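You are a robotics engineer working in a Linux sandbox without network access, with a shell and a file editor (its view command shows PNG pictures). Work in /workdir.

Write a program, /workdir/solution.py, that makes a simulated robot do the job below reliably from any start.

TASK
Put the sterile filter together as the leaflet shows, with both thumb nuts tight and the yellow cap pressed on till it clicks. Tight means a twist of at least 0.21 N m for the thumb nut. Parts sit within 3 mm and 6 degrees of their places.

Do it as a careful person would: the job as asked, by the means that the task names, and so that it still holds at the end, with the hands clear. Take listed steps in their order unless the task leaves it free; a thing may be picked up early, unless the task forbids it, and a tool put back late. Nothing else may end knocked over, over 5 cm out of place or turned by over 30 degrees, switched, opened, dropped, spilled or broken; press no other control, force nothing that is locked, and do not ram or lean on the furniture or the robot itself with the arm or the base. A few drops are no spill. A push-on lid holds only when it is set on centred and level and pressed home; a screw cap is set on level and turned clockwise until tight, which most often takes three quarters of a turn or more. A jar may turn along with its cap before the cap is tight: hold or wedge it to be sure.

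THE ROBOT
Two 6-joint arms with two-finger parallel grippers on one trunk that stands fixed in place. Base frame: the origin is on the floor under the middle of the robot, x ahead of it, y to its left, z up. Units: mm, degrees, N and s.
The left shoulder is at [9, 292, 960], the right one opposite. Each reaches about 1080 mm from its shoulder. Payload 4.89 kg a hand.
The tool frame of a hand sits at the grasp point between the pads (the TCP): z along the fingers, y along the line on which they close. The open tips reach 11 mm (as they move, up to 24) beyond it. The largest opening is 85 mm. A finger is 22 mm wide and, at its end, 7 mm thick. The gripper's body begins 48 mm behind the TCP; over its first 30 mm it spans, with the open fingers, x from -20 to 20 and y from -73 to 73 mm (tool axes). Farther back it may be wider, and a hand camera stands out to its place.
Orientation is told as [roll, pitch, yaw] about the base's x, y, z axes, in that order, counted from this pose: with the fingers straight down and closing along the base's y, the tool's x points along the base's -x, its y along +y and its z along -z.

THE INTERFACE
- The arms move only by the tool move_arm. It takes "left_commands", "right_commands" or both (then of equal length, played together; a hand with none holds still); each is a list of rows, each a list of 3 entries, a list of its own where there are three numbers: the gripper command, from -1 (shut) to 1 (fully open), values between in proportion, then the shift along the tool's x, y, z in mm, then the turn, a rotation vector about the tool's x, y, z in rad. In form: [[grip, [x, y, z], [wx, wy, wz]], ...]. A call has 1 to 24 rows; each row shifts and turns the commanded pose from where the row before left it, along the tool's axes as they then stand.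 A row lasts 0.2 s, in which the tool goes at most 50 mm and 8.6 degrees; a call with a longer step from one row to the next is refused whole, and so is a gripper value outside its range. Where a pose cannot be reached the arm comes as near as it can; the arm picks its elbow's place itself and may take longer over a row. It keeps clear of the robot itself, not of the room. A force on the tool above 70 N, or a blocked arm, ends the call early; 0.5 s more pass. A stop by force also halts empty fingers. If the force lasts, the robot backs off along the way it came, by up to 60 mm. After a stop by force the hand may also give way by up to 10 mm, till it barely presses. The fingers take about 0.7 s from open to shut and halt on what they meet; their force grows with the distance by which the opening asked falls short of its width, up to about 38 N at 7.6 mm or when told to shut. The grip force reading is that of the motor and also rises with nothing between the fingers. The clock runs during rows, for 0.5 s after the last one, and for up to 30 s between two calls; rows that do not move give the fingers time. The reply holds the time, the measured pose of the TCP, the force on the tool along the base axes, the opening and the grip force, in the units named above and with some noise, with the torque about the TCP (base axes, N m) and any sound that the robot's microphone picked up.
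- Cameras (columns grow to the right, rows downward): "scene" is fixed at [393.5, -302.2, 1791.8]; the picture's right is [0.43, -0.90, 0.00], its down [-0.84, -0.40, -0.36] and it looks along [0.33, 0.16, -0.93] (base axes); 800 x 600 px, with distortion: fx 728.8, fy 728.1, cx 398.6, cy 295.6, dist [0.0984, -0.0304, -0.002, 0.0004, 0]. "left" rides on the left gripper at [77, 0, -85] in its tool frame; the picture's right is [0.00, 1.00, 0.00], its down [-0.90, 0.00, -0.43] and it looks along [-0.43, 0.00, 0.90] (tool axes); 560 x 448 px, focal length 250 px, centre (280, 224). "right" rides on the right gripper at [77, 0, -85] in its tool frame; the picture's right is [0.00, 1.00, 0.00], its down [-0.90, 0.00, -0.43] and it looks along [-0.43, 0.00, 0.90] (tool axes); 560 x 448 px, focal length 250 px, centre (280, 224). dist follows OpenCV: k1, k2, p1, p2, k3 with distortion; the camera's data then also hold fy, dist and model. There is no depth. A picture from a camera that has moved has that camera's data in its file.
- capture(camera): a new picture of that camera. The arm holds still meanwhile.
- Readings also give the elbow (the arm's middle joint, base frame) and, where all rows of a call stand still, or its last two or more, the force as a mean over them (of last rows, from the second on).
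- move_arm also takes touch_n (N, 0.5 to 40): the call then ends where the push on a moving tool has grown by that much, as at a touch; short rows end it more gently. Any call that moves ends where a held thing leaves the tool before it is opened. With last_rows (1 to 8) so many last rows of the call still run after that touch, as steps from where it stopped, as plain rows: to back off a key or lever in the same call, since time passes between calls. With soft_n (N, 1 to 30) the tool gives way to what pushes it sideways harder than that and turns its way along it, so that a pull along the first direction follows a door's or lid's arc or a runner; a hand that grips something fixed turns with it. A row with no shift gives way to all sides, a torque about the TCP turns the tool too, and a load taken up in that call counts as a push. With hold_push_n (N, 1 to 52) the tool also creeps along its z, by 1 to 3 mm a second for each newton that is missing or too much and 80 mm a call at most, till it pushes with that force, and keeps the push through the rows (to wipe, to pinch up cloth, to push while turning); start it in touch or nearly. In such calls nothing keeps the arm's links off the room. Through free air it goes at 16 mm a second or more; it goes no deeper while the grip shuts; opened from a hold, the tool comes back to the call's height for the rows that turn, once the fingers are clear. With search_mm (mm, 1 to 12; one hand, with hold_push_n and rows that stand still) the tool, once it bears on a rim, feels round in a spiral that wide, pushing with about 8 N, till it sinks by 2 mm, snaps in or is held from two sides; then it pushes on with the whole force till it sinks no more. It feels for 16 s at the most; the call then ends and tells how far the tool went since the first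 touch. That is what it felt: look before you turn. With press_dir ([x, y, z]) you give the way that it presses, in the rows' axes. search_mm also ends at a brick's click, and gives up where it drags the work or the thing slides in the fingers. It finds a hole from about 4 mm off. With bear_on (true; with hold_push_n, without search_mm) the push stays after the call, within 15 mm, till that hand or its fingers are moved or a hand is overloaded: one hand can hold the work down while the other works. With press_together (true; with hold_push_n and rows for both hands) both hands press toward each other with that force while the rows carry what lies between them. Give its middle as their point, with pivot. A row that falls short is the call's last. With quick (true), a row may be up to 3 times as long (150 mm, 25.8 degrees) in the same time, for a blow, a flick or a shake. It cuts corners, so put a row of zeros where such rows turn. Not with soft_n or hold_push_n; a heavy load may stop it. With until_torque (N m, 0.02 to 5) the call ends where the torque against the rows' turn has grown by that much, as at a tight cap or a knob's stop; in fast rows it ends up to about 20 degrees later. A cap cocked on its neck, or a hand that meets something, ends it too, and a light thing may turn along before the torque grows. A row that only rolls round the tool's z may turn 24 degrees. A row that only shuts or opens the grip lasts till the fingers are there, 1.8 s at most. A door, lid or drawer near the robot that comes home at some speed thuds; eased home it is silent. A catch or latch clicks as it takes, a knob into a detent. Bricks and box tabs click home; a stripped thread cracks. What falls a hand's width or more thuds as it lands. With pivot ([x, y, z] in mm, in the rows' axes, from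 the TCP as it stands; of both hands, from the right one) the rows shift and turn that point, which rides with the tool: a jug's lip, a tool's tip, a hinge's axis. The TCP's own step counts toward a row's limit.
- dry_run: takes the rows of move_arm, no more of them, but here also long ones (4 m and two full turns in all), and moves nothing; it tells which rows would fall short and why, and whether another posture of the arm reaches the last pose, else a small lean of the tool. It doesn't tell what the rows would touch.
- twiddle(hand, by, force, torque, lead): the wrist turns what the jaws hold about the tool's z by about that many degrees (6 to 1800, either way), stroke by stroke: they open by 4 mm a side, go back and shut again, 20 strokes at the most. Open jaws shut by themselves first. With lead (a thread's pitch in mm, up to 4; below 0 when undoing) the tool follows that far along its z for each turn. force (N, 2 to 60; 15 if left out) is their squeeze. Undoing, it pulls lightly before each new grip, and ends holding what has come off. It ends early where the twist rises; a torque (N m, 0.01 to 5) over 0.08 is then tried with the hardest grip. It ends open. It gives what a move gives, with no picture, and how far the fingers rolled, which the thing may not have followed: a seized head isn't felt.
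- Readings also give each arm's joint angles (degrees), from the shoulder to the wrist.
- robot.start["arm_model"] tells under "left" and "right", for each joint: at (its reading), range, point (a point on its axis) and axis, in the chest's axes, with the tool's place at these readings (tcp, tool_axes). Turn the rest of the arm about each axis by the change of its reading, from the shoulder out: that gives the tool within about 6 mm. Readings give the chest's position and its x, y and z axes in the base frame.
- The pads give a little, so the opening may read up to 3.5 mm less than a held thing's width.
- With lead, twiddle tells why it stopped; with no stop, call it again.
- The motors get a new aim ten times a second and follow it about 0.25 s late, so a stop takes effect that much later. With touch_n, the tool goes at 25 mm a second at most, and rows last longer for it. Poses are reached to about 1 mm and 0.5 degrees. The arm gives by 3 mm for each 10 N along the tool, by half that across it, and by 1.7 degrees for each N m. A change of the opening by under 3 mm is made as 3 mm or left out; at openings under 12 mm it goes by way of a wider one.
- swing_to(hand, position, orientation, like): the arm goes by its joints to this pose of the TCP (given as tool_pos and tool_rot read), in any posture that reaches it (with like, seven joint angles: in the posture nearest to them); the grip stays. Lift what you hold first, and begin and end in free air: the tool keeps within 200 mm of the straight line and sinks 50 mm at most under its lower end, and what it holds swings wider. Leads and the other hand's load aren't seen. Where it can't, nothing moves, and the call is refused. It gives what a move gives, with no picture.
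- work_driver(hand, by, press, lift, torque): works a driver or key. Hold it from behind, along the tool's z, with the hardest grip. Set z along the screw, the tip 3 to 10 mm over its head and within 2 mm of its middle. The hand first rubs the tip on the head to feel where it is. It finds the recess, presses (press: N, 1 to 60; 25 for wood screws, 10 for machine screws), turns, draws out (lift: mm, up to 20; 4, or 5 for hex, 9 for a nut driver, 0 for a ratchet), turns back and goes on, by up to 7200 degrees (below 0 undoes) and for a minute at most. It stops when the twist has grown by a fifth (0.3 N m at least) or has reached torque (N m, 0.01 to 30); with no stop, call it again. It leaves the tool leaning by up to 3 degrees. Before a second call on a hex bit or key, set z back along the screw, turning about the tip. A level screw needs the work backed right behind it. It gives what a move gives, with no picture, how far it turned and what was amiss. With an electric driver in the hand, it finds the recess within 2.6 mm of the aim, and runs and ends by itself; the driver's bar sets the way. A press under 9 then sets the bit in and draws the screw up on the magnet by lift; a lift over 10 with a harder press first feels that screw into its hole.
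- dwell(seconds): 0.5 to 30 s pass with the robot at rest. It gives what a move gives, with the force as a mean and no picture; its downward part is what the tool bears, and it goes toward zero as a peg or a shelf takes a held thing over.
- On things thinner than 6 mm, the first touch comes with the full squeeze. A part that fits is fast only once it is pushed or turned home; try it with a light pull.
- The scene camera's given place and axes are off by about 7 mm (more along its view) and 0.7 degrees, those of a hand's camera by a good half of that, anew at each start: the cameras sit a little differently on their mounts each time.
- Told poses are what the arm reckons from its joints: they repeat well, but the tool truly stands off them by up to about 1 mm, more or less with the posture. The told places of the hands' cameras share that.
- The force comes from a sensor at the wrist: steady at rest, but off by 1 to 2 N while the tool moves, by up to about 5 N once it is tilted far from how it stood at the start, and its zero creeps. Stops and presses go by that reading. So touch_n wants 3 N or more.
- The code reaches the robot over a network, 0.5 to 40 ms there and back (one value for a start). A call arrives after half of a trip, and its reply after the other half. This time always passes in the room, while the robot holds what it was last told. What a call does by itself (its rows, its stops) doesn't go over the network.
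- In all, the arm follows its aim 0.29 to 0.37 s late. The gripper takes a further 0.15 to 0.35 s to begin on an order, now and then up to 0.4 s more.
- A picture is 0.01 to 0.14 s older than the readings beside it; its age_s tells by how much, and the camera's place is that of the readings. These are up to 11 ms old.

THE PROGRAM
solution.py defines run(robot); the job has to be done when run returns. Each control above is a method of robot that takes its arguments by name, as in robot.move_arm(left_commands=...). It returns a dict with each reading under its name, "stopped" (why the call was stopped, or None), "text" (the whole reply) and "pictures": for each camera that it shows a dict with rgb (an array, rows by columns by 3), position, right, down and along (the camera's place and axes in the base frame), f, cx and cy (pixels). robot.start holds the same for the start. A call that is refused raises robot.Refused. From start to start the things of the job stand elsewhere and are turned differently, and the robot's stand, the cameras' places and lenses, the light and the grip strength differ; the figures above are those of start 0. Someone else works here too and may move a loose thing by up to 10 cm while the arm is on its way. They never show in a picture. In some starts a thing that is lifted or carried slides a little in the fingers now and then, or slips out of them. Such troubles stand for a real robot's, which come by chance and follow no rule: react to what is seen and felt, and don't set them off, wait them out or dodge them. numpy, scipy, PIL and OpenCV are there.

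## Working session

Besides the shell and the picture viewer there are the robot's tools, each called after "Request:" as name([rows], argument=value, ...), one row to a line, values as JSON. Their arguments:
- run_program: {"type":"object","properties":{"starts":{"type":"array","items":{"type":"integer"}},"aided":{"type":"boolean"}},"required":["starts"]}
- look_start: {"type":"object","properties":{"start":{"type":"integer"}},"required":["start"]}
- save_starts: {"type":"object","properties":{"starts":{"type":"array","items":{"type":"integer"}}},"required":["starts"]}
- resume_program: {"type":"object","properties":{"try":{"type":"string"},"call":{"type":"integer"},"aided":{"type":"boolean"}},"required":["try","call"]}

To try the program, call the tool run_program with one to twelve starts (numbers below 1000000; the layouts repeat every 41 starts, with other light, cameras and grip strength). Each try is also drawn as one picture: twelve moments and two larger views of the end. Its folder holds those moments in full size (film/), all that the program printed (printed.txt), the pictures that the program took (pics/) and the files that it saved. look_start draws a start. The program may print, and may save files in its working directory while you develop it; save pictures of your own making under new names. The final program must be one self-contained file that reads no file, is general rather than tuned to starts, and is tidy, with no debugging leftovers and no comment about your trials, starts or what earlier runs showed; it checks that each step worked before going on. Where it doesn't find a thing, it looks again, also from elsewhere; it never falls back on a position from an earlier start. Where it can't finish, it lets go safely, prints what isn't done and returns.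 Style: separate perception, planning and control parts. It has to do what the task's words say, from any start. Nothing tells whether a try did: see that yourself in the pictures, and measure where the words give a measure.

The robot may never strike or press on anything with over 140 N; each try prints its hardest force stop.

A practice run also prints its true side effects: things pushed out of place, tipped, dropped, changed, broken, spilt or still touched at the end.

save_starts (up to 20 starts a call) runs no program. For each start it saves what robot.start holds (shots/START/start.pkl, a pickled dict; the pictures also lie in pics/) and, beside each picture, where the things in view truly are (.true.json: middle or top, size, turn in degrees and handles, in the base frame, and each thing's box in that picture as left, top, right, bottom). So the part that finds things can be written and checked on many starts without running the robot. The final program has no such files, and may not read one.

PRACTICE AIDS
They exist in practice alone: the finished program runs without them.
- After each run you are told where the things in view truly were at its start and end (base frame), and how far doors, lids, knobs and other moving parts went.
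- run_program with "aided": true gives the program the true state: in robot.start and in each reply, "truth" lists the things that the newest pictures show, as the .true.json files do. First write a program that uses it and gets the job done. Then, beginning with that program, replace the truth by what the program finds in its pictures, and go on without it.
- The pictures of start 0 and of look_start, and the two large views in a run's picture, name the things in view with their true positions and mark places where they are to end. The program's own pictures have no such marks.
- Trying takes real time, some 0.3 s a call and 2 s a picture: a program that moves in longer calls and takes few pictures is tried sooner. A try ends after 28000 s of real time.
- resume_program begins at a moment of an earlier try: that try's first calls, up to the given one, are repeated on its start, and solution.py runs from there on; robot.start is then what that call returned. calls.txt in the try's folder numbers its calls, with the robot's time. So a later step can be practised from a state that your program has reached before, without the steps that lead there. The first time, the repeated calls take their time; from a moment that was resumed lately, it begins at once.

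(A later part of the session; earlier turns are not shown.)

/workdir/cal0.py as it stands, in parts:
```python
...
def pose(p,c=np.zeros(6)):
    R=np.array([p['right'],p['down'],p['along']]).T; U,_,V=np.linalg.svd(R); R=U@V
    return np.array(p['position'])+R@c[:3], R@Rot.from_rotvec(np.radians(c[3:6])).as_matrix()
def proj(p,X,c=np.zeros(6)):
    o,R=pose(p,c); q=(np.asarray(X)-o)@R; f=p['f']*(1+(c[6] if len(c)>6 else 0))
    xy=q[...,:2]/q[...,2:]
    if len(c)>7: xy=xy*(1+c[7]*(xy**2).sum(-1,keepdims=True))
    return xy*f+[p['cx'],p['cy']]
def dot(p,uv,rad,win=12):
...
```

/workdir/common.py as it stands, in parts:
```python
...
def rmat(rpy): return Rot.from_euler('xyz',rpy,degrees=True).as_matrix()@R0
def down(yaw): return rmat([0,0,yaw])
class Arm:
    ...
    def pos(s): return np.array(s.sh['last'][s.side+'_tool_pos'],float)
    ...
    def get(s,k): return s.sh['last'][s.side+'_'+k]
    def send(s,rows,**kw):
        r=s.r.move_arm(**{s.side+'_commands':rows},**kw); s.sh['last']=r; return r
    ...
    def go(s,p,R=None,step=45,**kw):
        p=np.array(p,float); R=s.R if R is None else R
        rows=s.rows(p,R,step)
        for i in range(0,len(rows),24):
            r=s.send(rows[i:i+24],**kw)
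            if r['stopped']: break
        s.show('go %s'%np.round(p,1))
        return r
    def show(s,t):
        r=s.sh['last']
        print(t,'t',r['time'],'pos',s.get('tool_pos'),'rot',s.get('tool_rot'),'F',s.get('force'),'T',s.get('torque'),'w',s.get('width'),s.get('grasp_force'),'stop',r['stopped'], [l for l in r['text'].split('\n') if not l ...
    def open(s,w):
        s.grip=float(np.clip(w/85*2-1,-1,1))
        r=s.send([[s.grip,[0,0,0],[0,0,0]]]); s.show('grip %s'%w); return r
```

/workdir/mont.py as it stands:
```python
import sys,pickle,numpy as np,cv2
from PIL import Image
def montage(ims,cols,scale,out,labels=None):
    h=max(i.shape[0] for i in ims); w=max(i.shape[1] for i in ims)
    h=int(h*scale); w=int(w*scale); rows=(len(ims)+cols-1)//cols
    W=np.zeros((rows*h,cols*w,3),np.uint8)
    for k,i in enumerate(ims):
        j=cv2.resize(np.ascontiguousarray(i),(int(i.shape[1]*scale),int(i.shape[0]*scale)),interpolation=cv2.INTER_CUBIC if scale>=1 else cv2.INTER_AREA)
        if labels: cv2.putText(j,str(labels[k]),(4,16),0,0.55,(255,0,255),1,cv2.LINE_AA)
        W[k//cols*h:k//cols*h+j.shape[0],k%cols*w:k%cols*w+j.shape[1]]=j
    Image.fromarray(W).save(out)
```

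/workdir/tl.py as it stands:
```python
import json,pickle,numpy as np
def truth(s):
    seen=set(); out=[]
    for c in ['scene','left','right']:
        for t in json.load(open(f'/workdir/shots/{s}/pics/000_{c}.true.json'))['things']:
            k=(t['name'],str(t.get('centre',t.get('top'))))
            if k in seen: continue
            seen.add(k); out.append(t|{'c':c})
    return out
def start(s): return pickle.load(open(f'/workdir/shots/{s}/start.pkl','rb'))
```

```bash
cd /workdir; python3 -c "
from cal0 import *
L=pickle.load(open('runs/006_start0/log.pkl','rb'))
A=[];b=[]
for l in L:
    if l[0].startswith('hand'): continue
    R=rmat(l[2]['right_tool_rot']); o,Rc=pose(l[1]); d=o-l[2]['right_tool_pos']; print(l[0].ljust(34),d@R, l[2]['right_width'],l[1]['age_s'])
from tl import *
for s in range(8):
    st=start(s)
    for h in ('left','right'):
        R=rmat(st[h+'_tool_rot']); p=st['pictures'][h]; o,Rc=pose(p); print(s,h,(o-st[h+'_tool_pos'])@R,p['f'],p['cx'],p['cy'],p.get('dist'),p['rgb'].shape,(R.T@Rc)[:,2].round(4).tolist())
"
```

```text
base 925 0                         [ 77.3  -0.3 -83.7] 85.1 0.039
base 925 -45                       [ 76.51  -0.44 -83.7 ] 85.1 0.043
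base 925 -90                       [ 76.3   -0.15 -83.5 ] 85.1 0.042
base 925 -135                      [ 76.3    0.22 -83.47] 85.1 0.041
base 925 -160                      [ 76.38   0.52 -83.3 ] 85.1 0.04
base 925 45                        [ 77.42  -0.19 -83.57] 85.1 0.045
base 925 90                        [ 77.44   0.52 -83.46] 85.1 0.044
base 925 135                       [ 77.08   0.58 -83.46] 85.1 0.043
base 925 160                       [ 76.92   0.59 -83.33] 85.1 0.041
base 1010 135                      [ 77.08   0.69 -83.77] 85.1 0.039
base 1010 45                       [ 77.42  -0.07 -83.47] 85.1 0.05
base 1010 -45                      [ 76.65  -0.7  -83.5 ] 85.1 0.019
base 1010 -135                     [ 76.23   0.28 -83.5 ] 85.1 0.02
base [77, 0, 925] [0, 0, 0]        [ 76.95  -0.65 -83.54] 85.1 0.032
base [77, 60, 925] [0, 0, 0]       [ 76.95  -0.75 -83.44] 85.1 0.029
base [77, -60, 925] [0, 0, 0]      [ 77.09  -0.25 -83.63] 85.1 0.042
base [-40, 0, 930] [0, -20, 0]     [ 77.17  -0.39 -83.3 ] 85.1 0.045
base [0, 70, 940] [-20, 0, 0]      [ 77.35  -0.07 -83.41] 85.1 0.025
base [0, -70, 940] [20, 0, 0]      [ 76.96  -1.06 -83.85] 85.1 0.024
base [-70, 0, 915] [0, 0, 0]       [ 76.89  -0.54 -83.63] 85.1 0.022
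base [-75, 0, 830] [0, -35, 0]     [ 78.09  -0.5  -83.99] 85.1 0.047
base [-75, 0, 930] [0, -20, 0]     [ 77.37  -0.85 -83.66] 85.1 0.045
plate 0                            [ 77.14  -1.01 -83.8 ] 85.1 0.029
plate 45                           [ 77.29  -0.09 -83.37] 85.1 0.028
plate 90                           [ 77.25   0.32 -83.67] 85.1 0.047
plate -45                          [ 76.66  -0.28 -83.54] 85.1 0.05
plate -90                          [ 76.25  -0.23 -83.43] 85.1 0.049
own 0 85                           [ 77.15  -0.63 -83.13] 85.1 0.045
own 90 85                          [ 77.41   0.16 -83.47] 85.1 0.043
own 90 56                          [ 77.31   0.36 -83.77] 56.2 0.038
own 90 30                          [ 77.62   0.25 -83.65] 30.4 0.043
own 90 0                           [ 77.51   0.26 -83.67] 0.0 0.049
own -90 85                         [ 76.35  -0.36 -83.57] 84.7 0.038
own -45 85                         [ 76.8   -0.4  -83.67] 84.7 0.021
0 left [ 76.9    0.13 -83.9 ] 250.0 280.0 224.0 None (448, 560, 3) [-0.4297, -0.0005, 0.903]
0 right [ 77.   -0.8 -83.4] 250.0 280.0 224.0 None (448, 560, 3) [-0.4293, 0.0002, 0.9032]
1 left [ 76.9   0.2 -83.7] 250.0 280.0 224.0 None (448, 560, 3) [-0.4299, 0.0005, 0.9029]
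1 right [ 77.5   -0.06 -83.6 ] 250.0 280.0 224.0 None (448, 560, 3) [-0.4305, -0.0003, 0.9026]
2 left [ 76.7  -0.1 -83.7] 250.0 280.0 224.0 None (448, 560, 3) [-0.431, -0.0016, 0.9024]
2 right [ 77.    0.5 -83.9] 250.0 280.0 224.0 None (448, 560, 3) [-0.4307, -0.0011, 0.9025]
3 left [ 77.1   0.  -83.4] 250.0 280.0 224.0 None (448, 560, 3) [-0.4318, -0.0014, 0.902]
3 right [ 76.15   0.54 -83.04] 250.0 280.0 224.0 None (448, 560, 3) [-0.4307, -0.0011, 0.9025]
4 left [ 76.65  -0.11 -84.13] 250.0 280.0 224.0 None (448, 560, 3) [-0.4307, -0.0007, 0.9025]
4 right [ 77.5   -0.41 -83.5 ] 250.0 280.0 224.0 None (448, 560, 3) [-0.4307, -0.0006, 0.9025]
5 left [ 76.5   0.2 -83.5] 250.0 280.0 224.0 None (448, 560, 3) [-0.4309, -0.0004, 0.9024]
5 right [ 77.5  -0.6 -83.1] 250.0 280.0 224.0 None (448, 560, 3) [-0.4303, 0.0003, 0.9027]
6 left [ 76.8  -0.2 -83.9] 250.0 280.0 224.0 None (448, 560, 3) [-0.4305, 0.0007, 0.9026]
6 right [ 77.2   -1.05 -83.8 ] 250.0 280.0 224.0 None (448, 560, 3) [-0.4306, 0.0005, 0.9026]
7 left [ 76.7  -0.4 -83.7] 250.0 280.0 224.0 None (448, 560, 3) [-0.4308, -0.0002, 0.9025]
7 right [ 76.9   0.7 -83.4] 250.0 280.0 224.0 None (448, 560, 3) [-0.4307, -0.0005, 0.9025]
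```

```bash
cd /workdir; cat > cal1.py <<'E'
from cal0 import *
a=np.arcsin(0.4305); RC=np.array([[0,1,0],[-np.cos(a),0,-np.sin(a)],[-np.sin(a),0,np.cos(a)]]).T
def rigid(l,h='right'):
    p=dict(l[1]); o,Rc=pose(p); R=Rc@RC.T
    p['position']=np.array(l[2][h+'_tool_pos'])+R@[77,0,-83.6]; return p
if __name__=='__main__':
    L=pickle.load(open('runs/006_start0/log.pkl','rb'))
    B=[l for l in L if l[0].startswith('base')]
    X=np.array([748.5,-195.4,779]); obs=[]
    for l in B:
        p=rigid(l); o,R=pose(p); z=((X-o)@R)[2]
        obs.append((p,dot(p,proj(p,X),3*250/z)))
    for sel in (range(22),range(13),range(16)):
        f=lambda x:np.concatenate([proj(obs[i][0],x[:3],x[3:])-obs[i][1] for i in sel]+[0.1*(x[2:3]-779)/2])
        s=least_squares(f,np.r_[X,np.zeros(6)]); print(s.x.round(3).tolist(),np.sqrt((s.fun**2).mean())); print(np.sqrt(np.diag(np.linalg.inv(s.jac.T@s.jac)))*np.sqrt((s.fun**2).mean()))
        print(s.fun[:-1].reshape(-1,2).T)
        if len(sel)==22: np.save('tmp/cal1.npy',s.x)
E
python3 cal1.py
```

```text
[748.759, -195.54, 780.226, -1.031, -2.719, -1.977, 0.002, 0.065, -0.035] 0.09987058136700988
[0.02 0.02 0.15 0.17 0.21 0.21 0.04 0.04 0.03]
[[ 0.13  0.02  0.05 -0.21  0.09 -0.07  0.14  0.21 -0.13 -0.13  0.19  0.03  0.    0.12 -0.13  0.05  0.13 -0.12 -0.17  0.02 -0.08 -0.16]
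 [ 0.11  0.08 -0.11 -0.03  0.05 -0.01 -0.05  0.04 -0.12 -0.03  0.03  0.01  0.03  0.1   0.06 -0.1   0.07 -0.12  0.07 -0.04 -0.06  0.05]]
[749.176, -195.573, 778.76, -2.41, -6.377, -18.774, -1.09, 0.427, -0.748] 0.08794482631448101
[0.21 0.3  1.74 4.7  1.72 8.48 0.5  1.29 2.64]
[[-0.   -0.    0.02 -0.2   0.08 -0.08  0.09  0.19 -0.08 -0.18  0.1   0.02  0.05]
 [ 0.08  0.05 -0.11  0.    0.09 -0.01 -0.08  0.05 -0.05 -0.12  0.06  0.06  0.  ]]
[748.753, -195.566, 778.706, -1.044, -3.345, -0.686, 0.004, 0.079, -0.076] 0.09389303649373675
[0.03 0.02 1.84 0.19 0.81 1.66 0.04 0.04 0.04]
[[ 0.07 -0.04  0.01 -0.23  0.09 -0.12  0.12  0.2  -0.13 -0.13  0.16 -0.01  0.    0.12 -0.11  0.01]
 [ 0.09  0.08 -0.09 -0.01  0.06 -0.05 -0.09  0.02 -0.14 -0.04  0.01  0.02  0.05  0.11  0.01 -0.02]]
```

```bash
cd /workdir; cat > dims.py <<'E'
from cal1 import *
def rect(p,c,o,ax,ay,rx,ry,res=0.2,grid=10):
    a=np.arange(rx[0],rx[1],res); b=np.arange(ry[1],ry[0],-res)
    X=np.array(o)+a[None,:,None]*np.array(ax)+b[:,None,None]*np.array(ay)
    uv=proj(p,X,c).astype(np.float32)
    im=cv2.remap(p['rgb'],uv[...,0],uv[...,1],cv2.INTER_CUBIC)
    if grid:
      for x in np.arange(np.ceil(rx[0]/grid)*grid,rx[1],grid):
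        cv2.putText(im,'%d'%x,(int((x-rx[0])/res)-8,12),0,0.35,(255,255,0),1)
        for y in np.arange(np.ceil(ry[0]/grid)*grid,ry[1],grid):
            cv2.drawMarker(im,(int((x-rx[0])/res),int((ry[1]-y)/res)),(255,0,255),cv2.MARKER_CROSS,5,1)
            cv2.putText(im,'%d'%y,(0,int((ry[1]-y)/res)+4),0,0.35,(255,255,0),1)
    return im
if __name__=='__main__':
    L=pickle.load(open('runs/006_start0/log.pkl','rb')); x=np.load('tmp/cal1.npy'); c=x[3:]
    D={l[0]:rigid(l) for l in L if not l[0].startswith('hand')}
    t=np.radians(-95); ax=[np.cos(t),np.sin(t),0]; ay=[-np.sin(t),np.cos(t),0]
    ims=[rect(D['base [-75, 0, 830] [0, -35, 0]'],c,[x[0],x[1],740],ax,[0,0,1],(-90,90),(0,155)),
     rect(D['base [77, 0, 925] [0, 0, 0]'],c,[x[0],x[1],752],ax,ay,(-90,90),(-60,60)),
     rect(D['base [77, 0, 925] [0, 0, 0]'],c,[x[0],x[1],784],ax,ay,(-45,45),(-35,35),0.1,5),
     rect(D['plate 0'],c,[614,-141,750],[0.0175,-1,0],[1,0.0175,0],(-90,90),(-50,50))]
    montage(ims,2,1,'tmp/a.png')
    H={l[0]:l for l in L if l[0].startswith('hand')}
    ims=[]
    for k in ['hand 0 85','hand 90 85','hand 90 56','hand 90 30']:
        l=H[k]; ims.append(rect(rigid(l,'left'),np.zeros(6),l[2]['right_tool_pos'],[1,0,0],[0,0,1],(-120,100),(-40,330),0.45,20))
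    montage(ims,4,1,'tmp/b.png')
E
python3 dims.py
```

```text
(no output)
```

View /workdir/tmp/a.png

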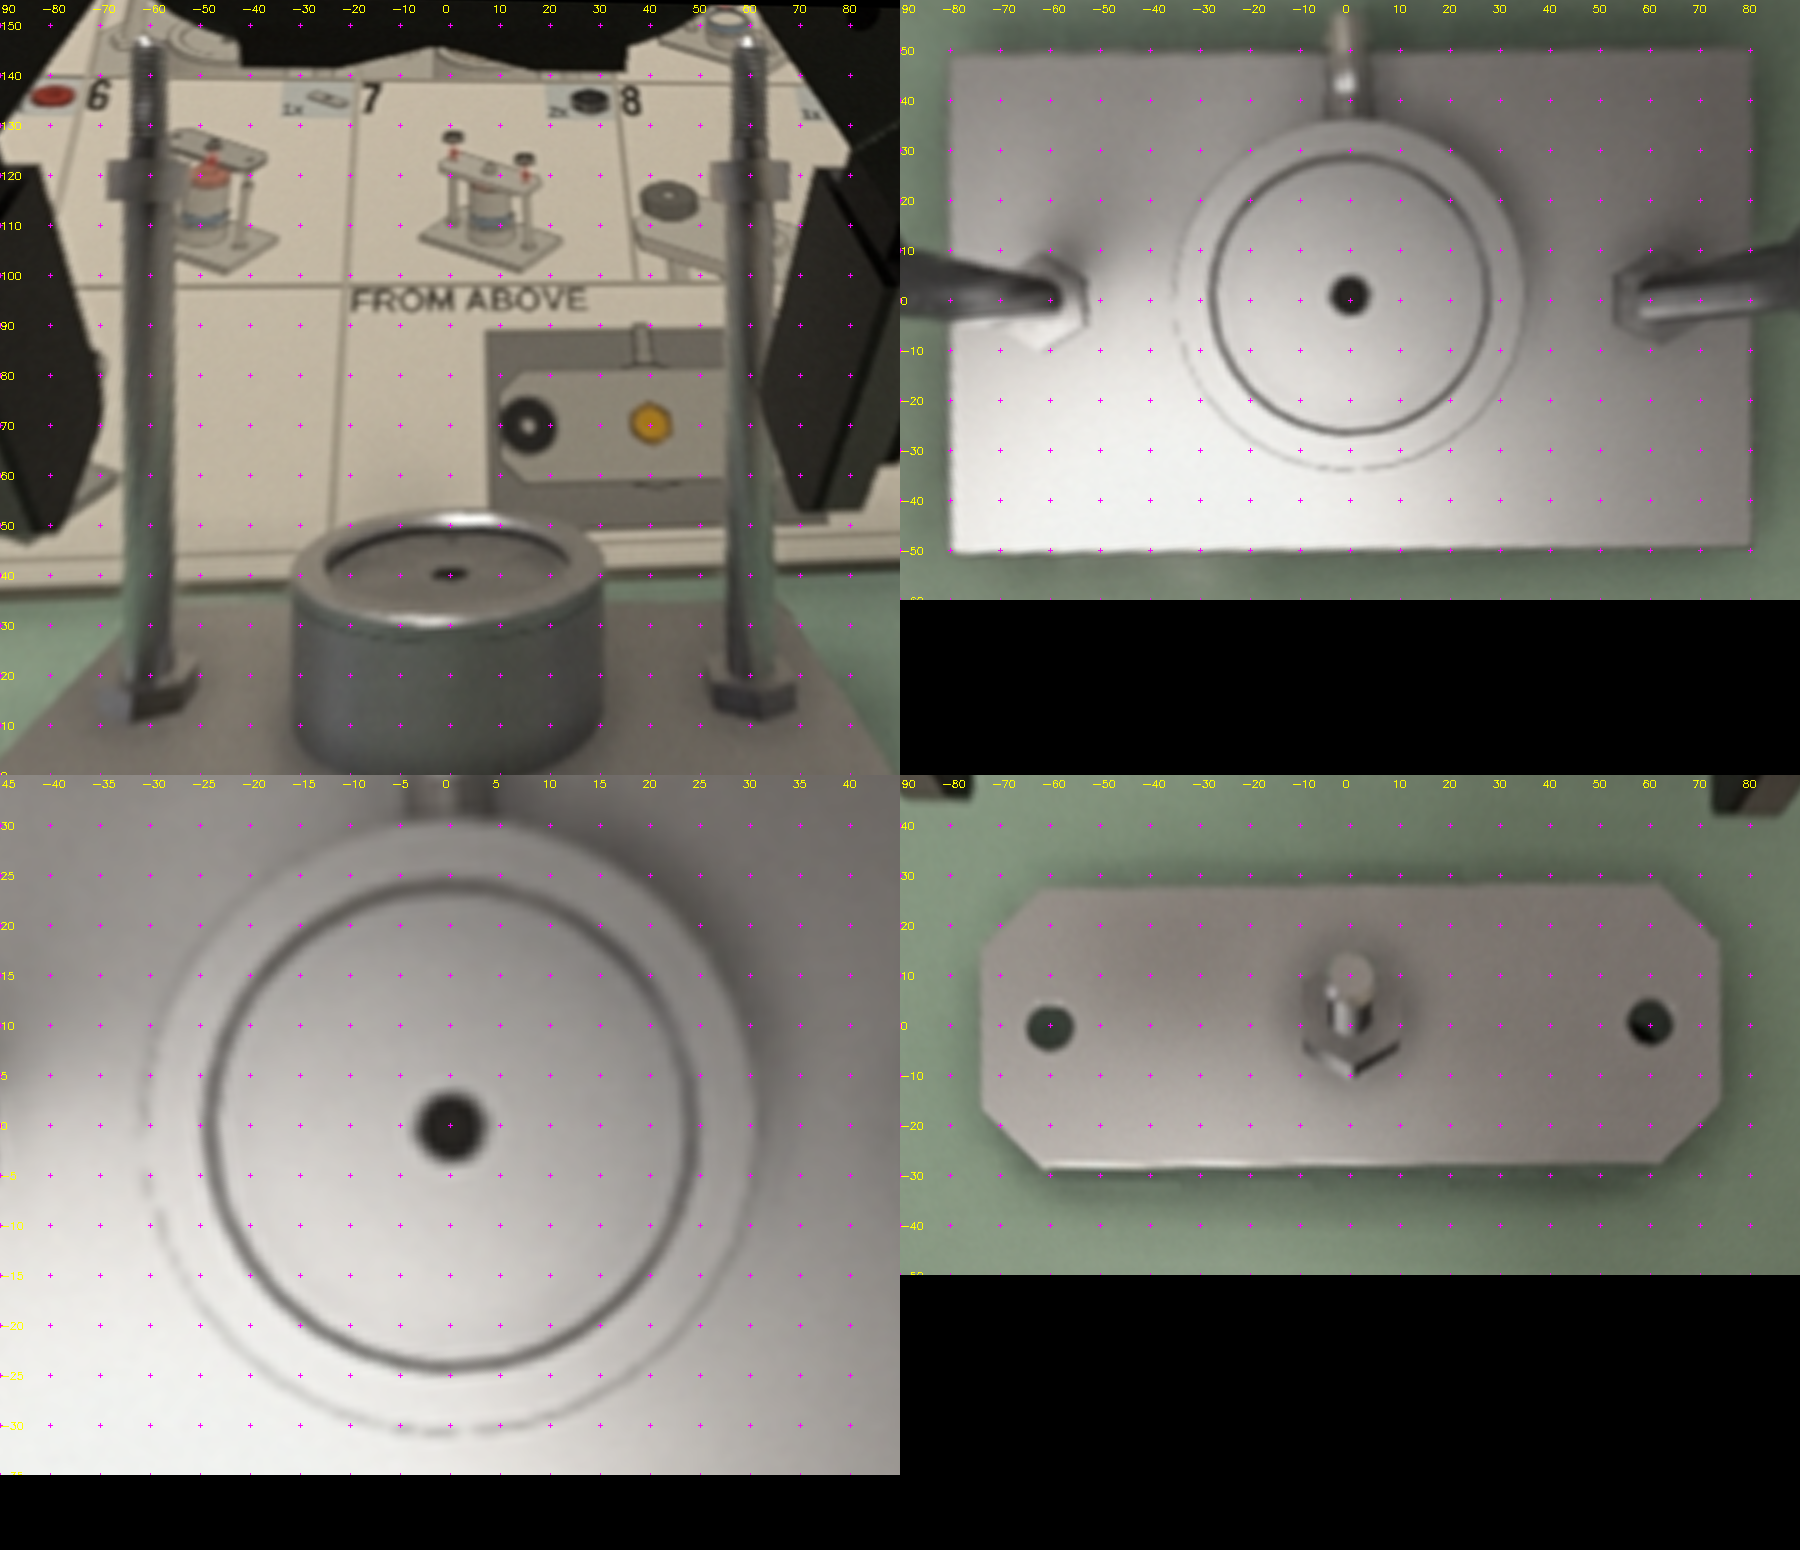

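View /workdir/tmp/b.png

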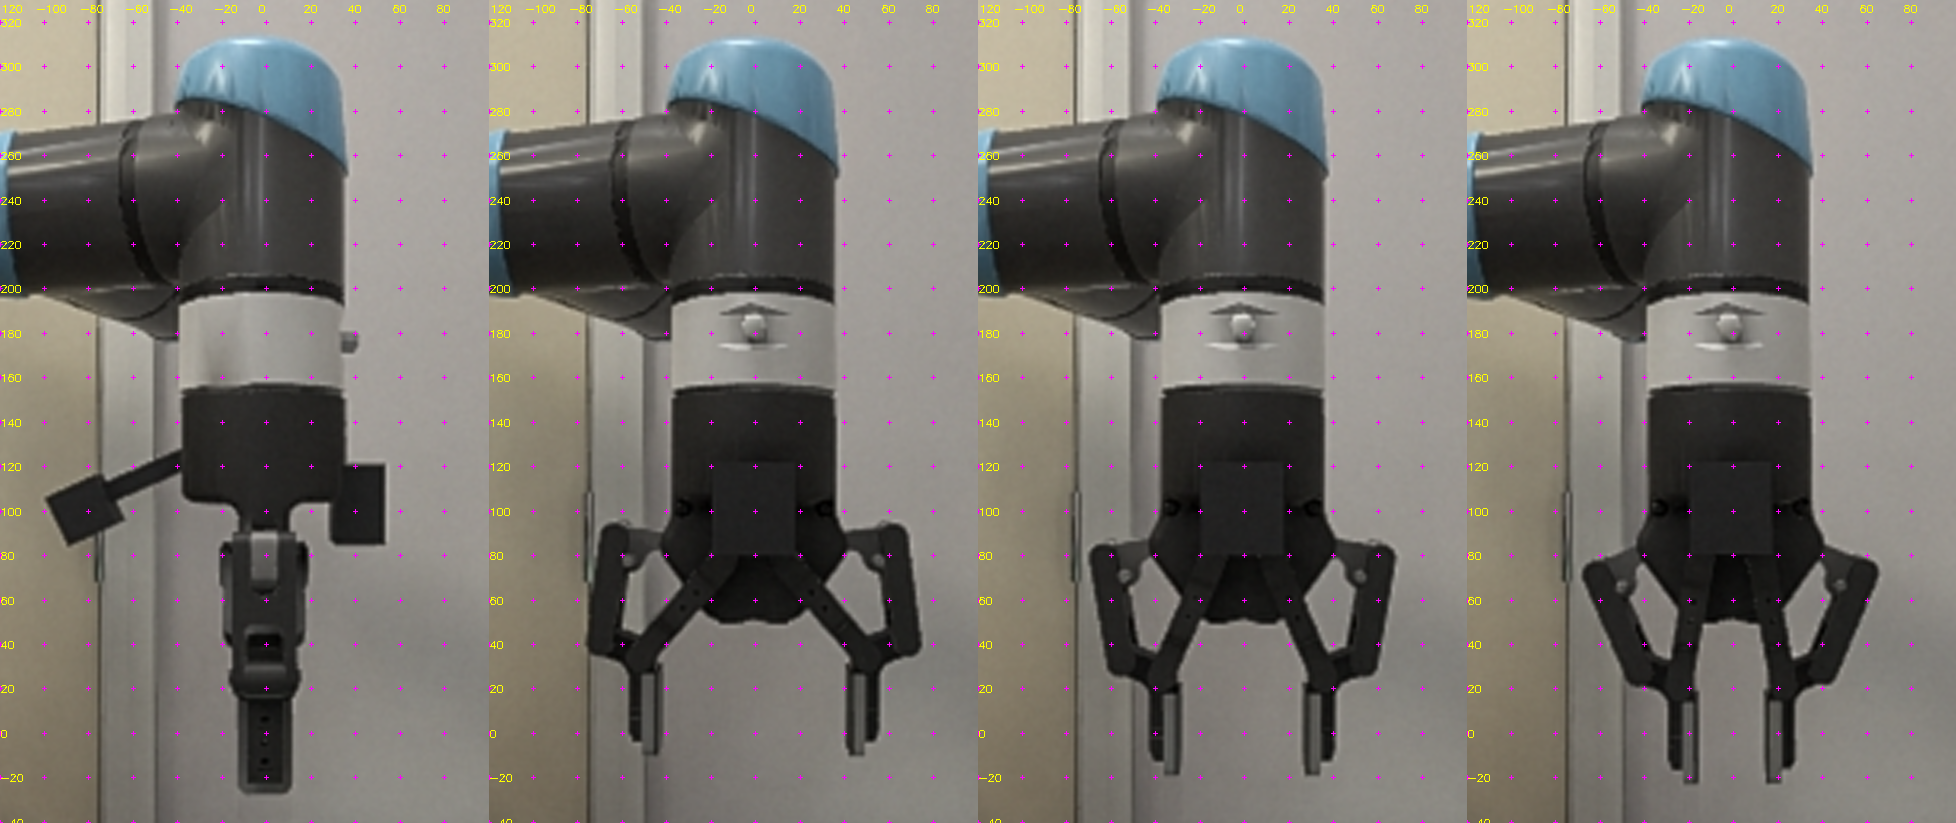

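```bash
cd /workdir; cat > ortho.py <<'E'
from mont import *
from tl import *
def projs(p,X):
    R=np.array([p['right'],p['down'],p['along']]).T
    q=(X-p['position'])@R; xy=q[...,:2]/np.maximum(q[...,2:],1)
    if 'dist' in p:
        k1,k2,p1,p2,k3=p['dist']; x,y=xy[...,0],xy[...,1]; r=np.minimum(x*x+y*y,1.0); s=1+k1*r+k2*r*r+k3*r**3
        xy=np.stack([x*s+2*p1*x*y+p2*(r+2*x*x),y*s+p1*(r+2*y*y)+2*p2*x*y],-1)
    return xy*[p['f'],p.get('fy',p['f'])]+[p['cx'],p['cy']]
if __name__=='__main__':
    xs=np.arange(1250,500,-2.); ys=np.arange(300,-750,-2.)
    X=np.stack(np.broadcast_arrays(xs[:,None],ys[None,:],740.),-1)
    ims=[]
    for s in range(30):
        st=start(s); p=st['pictures']['scene']; uv=projs(p,X).astype(np.float32)
        im=cv2.remap(p['rgb'],uv[...,0],uv[...,1],cv2.INTER_LINEAR); ims.append(im)
        f=cv2.GaussianBlur(im.astype(np.float32),(0,0),1.5)+3
        g=(np.log(f[...,1])-0.5*np.log(f[...,0]*f[...,2])>0.1)&(f[...,1]>f[...,0]*1.03)&(f[...,1]<f[...,0]*1.6)
        n,lab,stt,_=cv2.connectedComponentsWithStats(cv2.morphologyEx(g.astype(np.uint8),cv2.MORPH_OPEN,np.ones((5,5)))); k=1+stt[1:,4].argmax()
        ii,jj=np.nonzero(lab==k); r=cv2.minAreaRect(np.c_[xs[ii],ys[jj]].astype(np.float32)); b=cv2.boxPoints(r)
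        d=[t for t in truth(s) if t['name']=='door']
        T=[t for t in truth(s) if t['name'] in('thumb nut','inlet cap','stepped seal','head plate')]
        print(s,np.sort(b[:,0]).round(),np.sort(b[:,1]).round(),round((r[2]+45)%90-45,1),[(t['centre'],t['pivot']) for t in d],min(T,key=lambda t:t['centre'][1])['centre'],p.get('model'))
    montage(ims,6,0.62,'tmp/a.png',list(range(30)))
E
python3 ortho.py
```

```text
0 [ 552.  552. 1028. 1028.] [-592. -592.  202.  202.] 0.0 [] [944.0, -441.0, 747.0] radial
1 [ 707.  715. 1188. 1195.] [-590. -586.  217.  222.] 0.5 [([150.0, -622.0, 999.0], [542.0, -598.0, 1000.0])] [910.0, -472.0, 748.0] radial
2 [ 629.  637. 1107. 1115.] [-637. -632.  163.  168.] 0.6 [([100.0, -672.0, 999.0], [492.0, -648.0, 1000.0])] [759.0, -474.0, 754.0] radial
3 [ 598.  607. 1079. 1087.] [-584. -578.  221.  226.] -0.6 [] [971.0, -455.0, 748.0] radial
4 [ 660.  660. 1140. 1140.] [-666. -666.  132.  132.] 0.0 [([100.0, -722.0, 999.0], [492.0, -698.0, 1000.0])] [910.0, -557.0, 748.0] radial
5 [ 652.  654. 1128. 1130.] [-578. -577.  223.  225.] -0.2 [] [810.0, -465.0, 747.0] radial
6 [ 609.  612. 1086. 1088.] [-621. -620.  177.  178.] 0.2 [] [667.0, -515.0, 754.0] radial
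7 [ 674.  674. 1154. 1154.] [-596. -596.  216.  216.] 0.0 [] [835.0, -515.0, 748.0] radial
8 [ 668.  668. 1152. 1152.] [-584. -584.  230.  230.] 0.0 [([100.0, -622.0, 999.0], [492.0, -598.0, 1000.0])] [922.0, -416.0, 749.0] radial
9 [ 707.  712. 1186. 1191.] [-667. -664.  133.  136.] 0.4 [([150.0, -722.0, 999.0], [542.0, -698.0, 1000.0])] [792.0, -537.0, 748.0] radial
10 [732. 732. 960. 960.] [-562. -562. -512. -512.] 0.0 [] [886.0, -498.0, 749.0] radial
11 [ 568.  568. 1062. 1062.] [-662. -662.  154.  154.] 0.0 [] [772.0, -540.0, 748.0] radial
12 [ 708.  708. 1190. 1190.] [-588. -588.  -88.  -88.] 0.0 [([150.0, -622.0, 999.0], [542.0, -598.0, 1000.0])] [978.0, -496.0, 748.0] radial
13 [594. 617. 975. 998.] [-637. -600. -402. -365.] 5.6 [] [678.0, -477.0, 747.0] radial
14 [ 662.  678. 1127. 1143.] [-633. -624.  176.  185.] 1.2 [] [895.0, -480.0, 749.0] radial
15 [ 643.  647. 1194. 1198.] [-751. -748.  124.  127.] 0.3 [] [710.0, -536.0, 749.0] radial
16 [ 605.  608. 1084. 1086.] [-627. -625.  173.  174.] 0.2 [] [909.0, -472.0, 748.0] radial
17 [ 652.  656. 1131. 1135.] [-580. -577.  -13.  -10.] -0.4 [([100.0, -622.0, 999.0], [492.0, -598.0, 1000.0])] [973.0, -465.0, 749.0] radial
18 [ 606.  606. 1072. 1072.] [-716. -716.  120.  120.] 0.0 [] [873.0, -572.0, 748.0] radial
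19 [ 560.  563. 1040. 1043.] [-634. -632.  165.  166.] 0.2 [] [660.0, -579.0, 748.0] radial
20 [ 602.  616. 1113. 1127.] [-629. -621.  224.  232.] 0.9 [] [701.0, -511.0, 748.0] radial
21 [ 650.  655. 1134. 1138.] [-632. -629.  174.  177.] 0.3 [([100.0, -672.0, 999.0], [492.0, -648.0, 1000.0])] [946.0, -544.0, 747.0] radial
22 [ 711.  716. 1190. 1194.] [-630. -628.  172.  174.] -0.3 [] [943.0, -555.0, 748.0] radial
23 [ 528.  543. 1029. 1045.] [-655. -645.  132.  142.] -1.1 [] [904.0, -569.0, 748.0] radial
24 [ 662.  662. 1138. 1138.] [-574. -574. -152. -152.] 0.0 [([100.0, -622.0, 999.0], [492.0, -598.0, 1000.0])] [964.0, -420.0, 748.0] radial
25 [ 720.  723. 1181. 1184.] [-598. -596. -142. -140.] -0.3 [([150.0, -622.0, 999.0], [542.0, -598.0, 1000.0])] [807.0, -488.0, 748.0] radial
26 [ 656.  656. 1134. 1134.] [-628. -628.  172.  172.] 0.0 [] [766.0, -511.0, 747.0] radial
27 [ 558.  561. 1044. 1046.] [-586. -585.  228.  229.] -0.2 [] [716.0, -513.0, 749.0] radial
28 [ 662.  669. 1148. 1155.] [-571. -566.  238.  242.] -0.6 [] [780.0, -457.0, 748.0] radial
29 [ 563.  580. 1040. 1057.] [-585. -575.  212.  222.] -1.2 [] [695.0, -456.0, 747.0] radial
```

View /workdir/tmp/a.png

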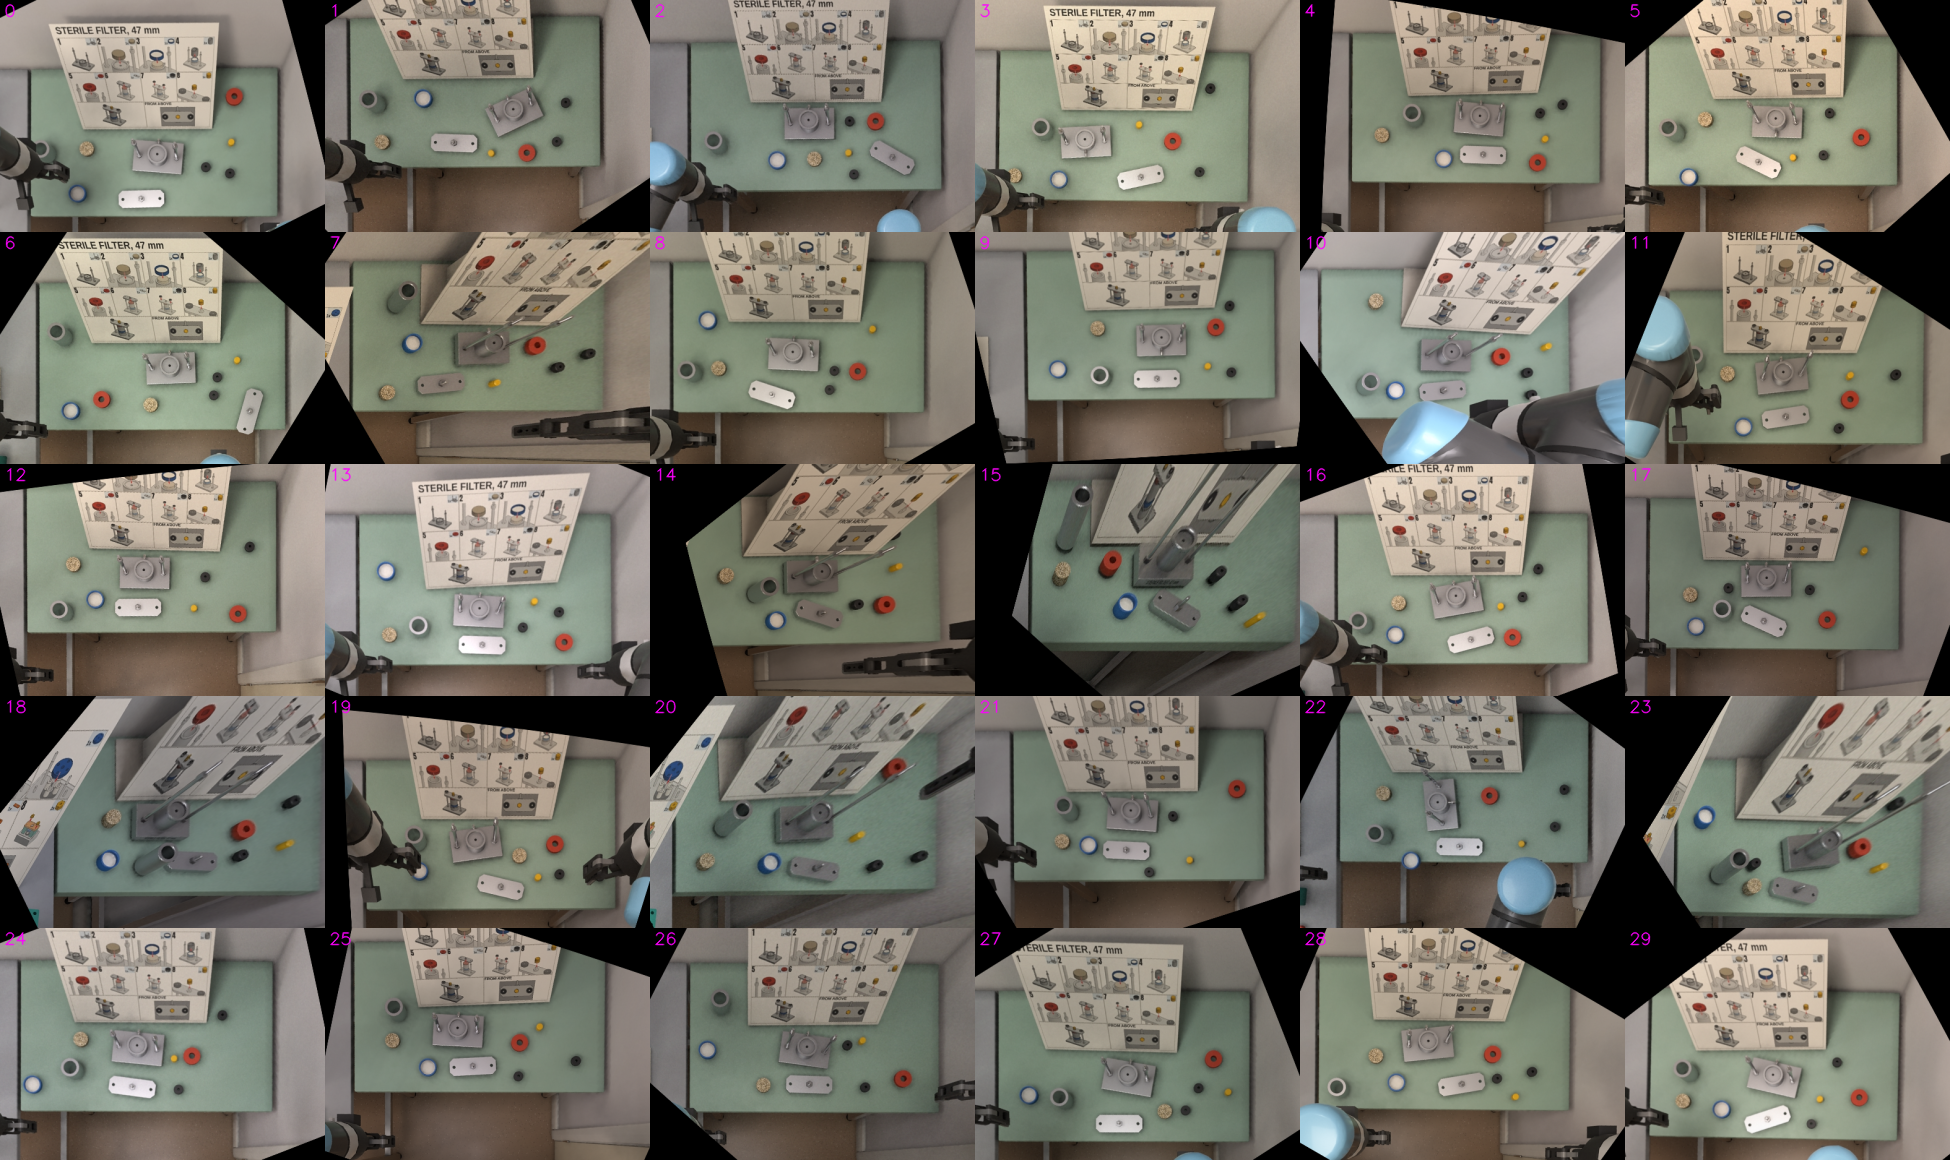

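```bash
cd /workdir; cat > e3.py <<'E'
def tip(w): return 24.3-(57.15-np.sqrt(57.15**2-(w/2-5)**2))
def run(robot):
    sh={'last':robot.start}
    L=Arm(robot,'left',sh); A=Arm(robot,'right',sh)
    T={}
    for t in robot.start['truth']: T.setdefault(t['name'],[]).append(t)
    log=[]
    def cap(tag,a='right'):
        r=robot.capture(camera=a); p=dict(r['pictures'][a])
        log.append((tag,p,{k:v for k,v in sh['last'].items() if k!='pictures'},r.get('truth'))); pickle.dump(log,open('log.pkl','wb'))
        return r['truth']
    def tr(name,tag):
        t=[t for t in cap(tag) if t['name']==name]; print('TRUTH',tag,t); return t
    def fine(p,R):
        A.go(p,R)
        for _ in range(3):
            if np.linalg.norm(A.pos-p)<0.25: break
            A.go(p,R)
    L.go([550,250,1000],down(0))
    A.go([700,-200,1000],down(0))
    for i in range(2): A.send([[1,[0,0,0],[0,0,0]]]); A.show('zero')
    for d in ([.2,0,0],[.2,0,0],[-.2,0,0],[-.2,0,0],[0,.2,0],[0,.2,0],[0,-.2,0],[0,-.2,0],[0,0,.2],[0,0,-.2],[0,40,0],[0,-40,0],[0,-40,0],[0,40,0]):
        A.send([[1,d,[0,0,0]]]); A.show('step %s'%d)
    b=np.array([748.76,-195.54,0]); by=-94.5
    def pick(name,xy,w,clear,squeeze=6,yaw=0):
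        z=740+clear+tip(w)
        A.go([*xy,A.pos[2]],down(yaw)); A.open(min(85,w+16))
        A.go([*xy,z+45],down(yaw)); cap(name+' above'); fine([*xy,z],down(yaw)); cap(name+' between')
        A.open(w-squeeze); tr(name,name+' gripped')
        A.go([*xy,z+60]); tr(name,name+' lifted')
        return z-740
    def place(name,xy,zb,h,yaw,w):
        A.go([*A.pos[:2],960]); A.go([*xy,960],down(yaw)); fine([*xy,740+zb+h+12],down(yaw)); tr(name,name+' over')
        A.send([[A.grip,[0,0,1],[0,0,0]]]*24,touch_n=4); A.show('touch'); print('BOTTOM AT',A.pos[2]-h-740); tr(name,name+' down')
        A.send([[A.grip,[0,0,0],[0,0,0]]]*6,hold_push_n=10,search_mm=3); A.show('search'); print('BOTTOM AT',A.pos[2]-h-740); tr(name,name+' pushed')
    def release(name,w):
        A.open(w+12); A.go(A.pos+[0,0,40]); tr(name,name+' placed'); A.go([*A.pos[:2],960])
    n='porous support disc'; h=pick(n,[777.3,36.4],46,4.5); place(n,b[:2],40,h,-60,46); release(n,46)
    n='membrane ring'; h=pick(n,[631.3,66.4],56,3); place(n,b[:2],47,h,-60,56); release(n,56)
    n='filter barrel'; A.go([700,120,900],down(0)); 
    z=740+30+tip(56); A.open(80); A.go([740,150,840],down(0)); A.go([761.3,166.4,825],down(0)); cap(n+' above'); fine([761.3,166.4,z],down(0)); cap(n+' between'); A.open(48); tr(n,n+' gripped'); A.go([755,160,z+15]); A.go([700,100,z+60]); tr(n,n+' lifted')
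    place(n,b[:2],57,z-740,-60,56); release(n,56)
    n='stepped seal'; Rt=Rot.from_euler('z',90,degrees=True).as_matrix()@rmat([0,12,0])
    A.go([800,-350,960],down(30)); A.go([850,-440,860],Rt); A.open(70); z=740+7+tip(54); c=np.array([944,-441,747.])-Rt[:,2]*tip(54)
    A.go(c+[0,0,45],Rt); cap(n+' far'); fine(c,Rt); A.open(48); tr(n,n+' far gripped'); A.go(c+[-10,0,30]); 
    c2=c+[630-944,-310+441,0]; A.go([780,-438,c[2]+40]); A.go(c2+[0,0,40]); A.go(c2+[0,0,4]); A.send([[A.grip,(A.R.T@[0,0,-1.]).tolist(),[0,0,0]]]*8,touch_n=3); A.show('touch'); A.open(70); A.go(A.pos+[0,0,60]); t=tr(n,n+' staged')[0]
    h=pick(n,np.array(t['centre'][:2])+[.3,-.6],54,5.5,yaw=0); place(n,b[:2],109,h,-60,54); release(n,54)
    n='head plate'; h=pick(n,[614,-141],56,1.5,8,yaw=-88.5); place(n,b[:2],123+16,h,by,56)
E
cat common.py e3.py > solution.py
```

```text
(no output)
```

Request:
run_program(starts=[0], aided=true)

```text
start 0: the program ran to its end; ended at 222 s after 173 calls; force stops 0; side effects: fh head is still touched; picture: runs/007_start0/film.png
truly, at the start (base frame, mm): filter base middle [750.0, -195.0, 813.0], turned -95.0 degrees; porous support disc middle [777.0, 37.0, 747.0], turned -62.0 degrees; membrane ring middle [631.0, 67.0, 747.0], turned -129.0 degrees; filter barrel middle [761.0, 167.0, 767.0], turned 11.0 degrees; stepped seal middle [944.0, -441.0, 747.0], turned -161.0 degrees; head plate middle [614.0, -141.0, 754.0], turned -89.0 degrees; thumb nut middle [696.0, -427.0, 748.0], turned 40.0 degrees; thumb nut middle [716.0, -349.0, 748.0], turned 166.0 degrees; inlet cap middle [796.0, -432.0, 749.0], turned 143.0 degrees; track shoe middle [445.0, 351.0, 768.0], turned -95.0 degrees; filter leaflet middle [939.0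, -160.0, 873.0], turned -90.0 degrees
truly, at the end (base frame, mm): filter base middle [750.0, -195.0, 813.0], turned -95.0 degrees; porous support disc middle [748.0, -194.0, 787.0], turned -109.0 degrees; membrane ring middle [748.0, -194.0, 795.0], turned 163.0 degrees; filter barrel middle [749.0, -194.0, 824.0], turned -46.0 degrees; stepped seal middle [957.0, -524.0, 747.0], turned -160.0 degrees; head plate middle [749.0, -195.0, 877.0], turned -95.0 degrees; thumb nut middle [696.0, -427.0, 748.0], turned 40.0 degrees; thumb nut middle [716.0, -349.0, 748.0], turned 166.0 degrees; inlet cap middle [796.0, -432.0, 749.0], turned 143.0 degrees; filter leaflet middle [951.0, -149.0, 873.0], turned -89.0 degrees; track shoe middle [445.0, 351.0, 768.0], turned -95.0 degrees; track shoe middle [444.0, 429.0, 768.0], turned -86.0 degrees; retaining cap middle [340.0, 345.0, 747.0], turned 90.0 degrees; pump leaflet middle [668.0, 560.0, 873.0], turned -90.0 degrees
ress of base, trunk or arm so far: 40 N']
TRUTH head plate lifted [{'name': 'head plate', 'centre': [614.0, -141.0, 814.0], 'size': [148.0, 56.0, 28.0], 'yaw': -89.0, 'tilt': 0, 'foot_top_z': [800.0, 828.0]}]
go [ 614.2 -141.1  960. ] t 205.0 pos [614.4, -140.9, 959.9] rot [0.1, 0.0, -88.2] F [1.8, -1.0, -3.0] T [0.14, 0.24, -0.01] w 55.9 36.7 stop None ['hardest press of base, trunk or arm so far: 40 N']
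go [ 748.8 -195.5  960. ] t 206.4 pos [749.0, -195.7, 960.0] rot [-0.3, 0.0, -94.6] F [0.7, -0.8, -2.4] T [0.1, 0.1, -0.02] w 55.9 37.9 stop None ['hardest press of base, trunk or arm so far: 40 N']
go [ 748.8 -195.5  912. ] t 207.5 pos [748.1, -196.1, 911.6] rot [0.3, -0.2, -94.6] F [0.2, -0.3, -1.3] T [0.04, 0.04, 0.0] w 55.9 36.9 stop None ['hardest press of base, trunk or arm so far: 40 N']
go [ 748.8 -195.5  912. ] t 208.3 pos [749.5, -195.4, 912.1] rot [0.0, 0.2, -94.6] F [0.6, 0.0, -2.1] T [0.0, 0.08, 0.0] w 55.9 37.9 stop None ['hardest press of base, trunk or arm so far: 40 N']
go [ 748.8 -195.5  912. ] t 209.1 pos [749.3, -195.4, 912.1] rot [0.0, 0.2, -94.6] F [0.7, 0.0, -1.9] T [-0.01, 0.1, 0.0] w 55.9 37.2 stop None ['hardest press of base, trunk or arm so far: 40 N']
go [ 748.8 -195.5  912. ] t 209.9 pos [748.5, -195.7, 911.9] rot [-0.1, -0.4, -94.2] F [0.7, -0.2, -2.0] T [0.04, 0.1, 0.0] w 55.9 37.3 stop None ['hardest press of base, trunk or arm so far: 40 N']
TRUTH head plate over [{'name': 'head plate', 'centre': [748.0, -195.0, 905.0], 'size': [148.0, 56.0, 28.0], 'yaw': -94.0, 'tilt': 0, 'foot_top_z': [890.0, 919.0]}]
touch t 215.4 pos [748.3, -195.4, 888.1] rot [-0.1, -0.2, -94.2] F [1.3, -0.4, -1.3] T [0.13, 0.17, 0.01] w 55.9 37.4 stop None ['hardest press of base, trunk or arm so far: 40 N']
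BOTTOM AT 127.13248381278026
TRUTH head plate down [{'name': 'head plate', 'centre': [748.0, -195.0, 881.0], 'size': [148.0, 56.0, 28.0], 'yaw': -94.0, 'tilt': 0, 'foot_top_z': [867.0, 896.0]}]
search t 222.3 pos [749.3, -194.3, 883.4] rot [-0.1, -1.8, -94.8] F [0.9, -1.1, 0.1] T [0.05, 0.22, 0.04] w 55.9 37.5 stop stopped in row 6 (right hand): it sank and bears again, or is held from two sides; the commanded pose is now the measured one ['the right tool went since the first touch: [1.2, 1.4, -4.0]', 'hardest press of base, trunk or arm so far: 40 N']
BOTTOM AT 122.43248381278022
TRUTH head plate pushed [{'name': 'head plate', 'centre': [749.0, -195.0, 877.0], 'size': [148.0, 56.0, 28.0], 'yaw': -95.0, 'tilt': 0, 'foot_top_z': [862.0, 891.0]}]
```

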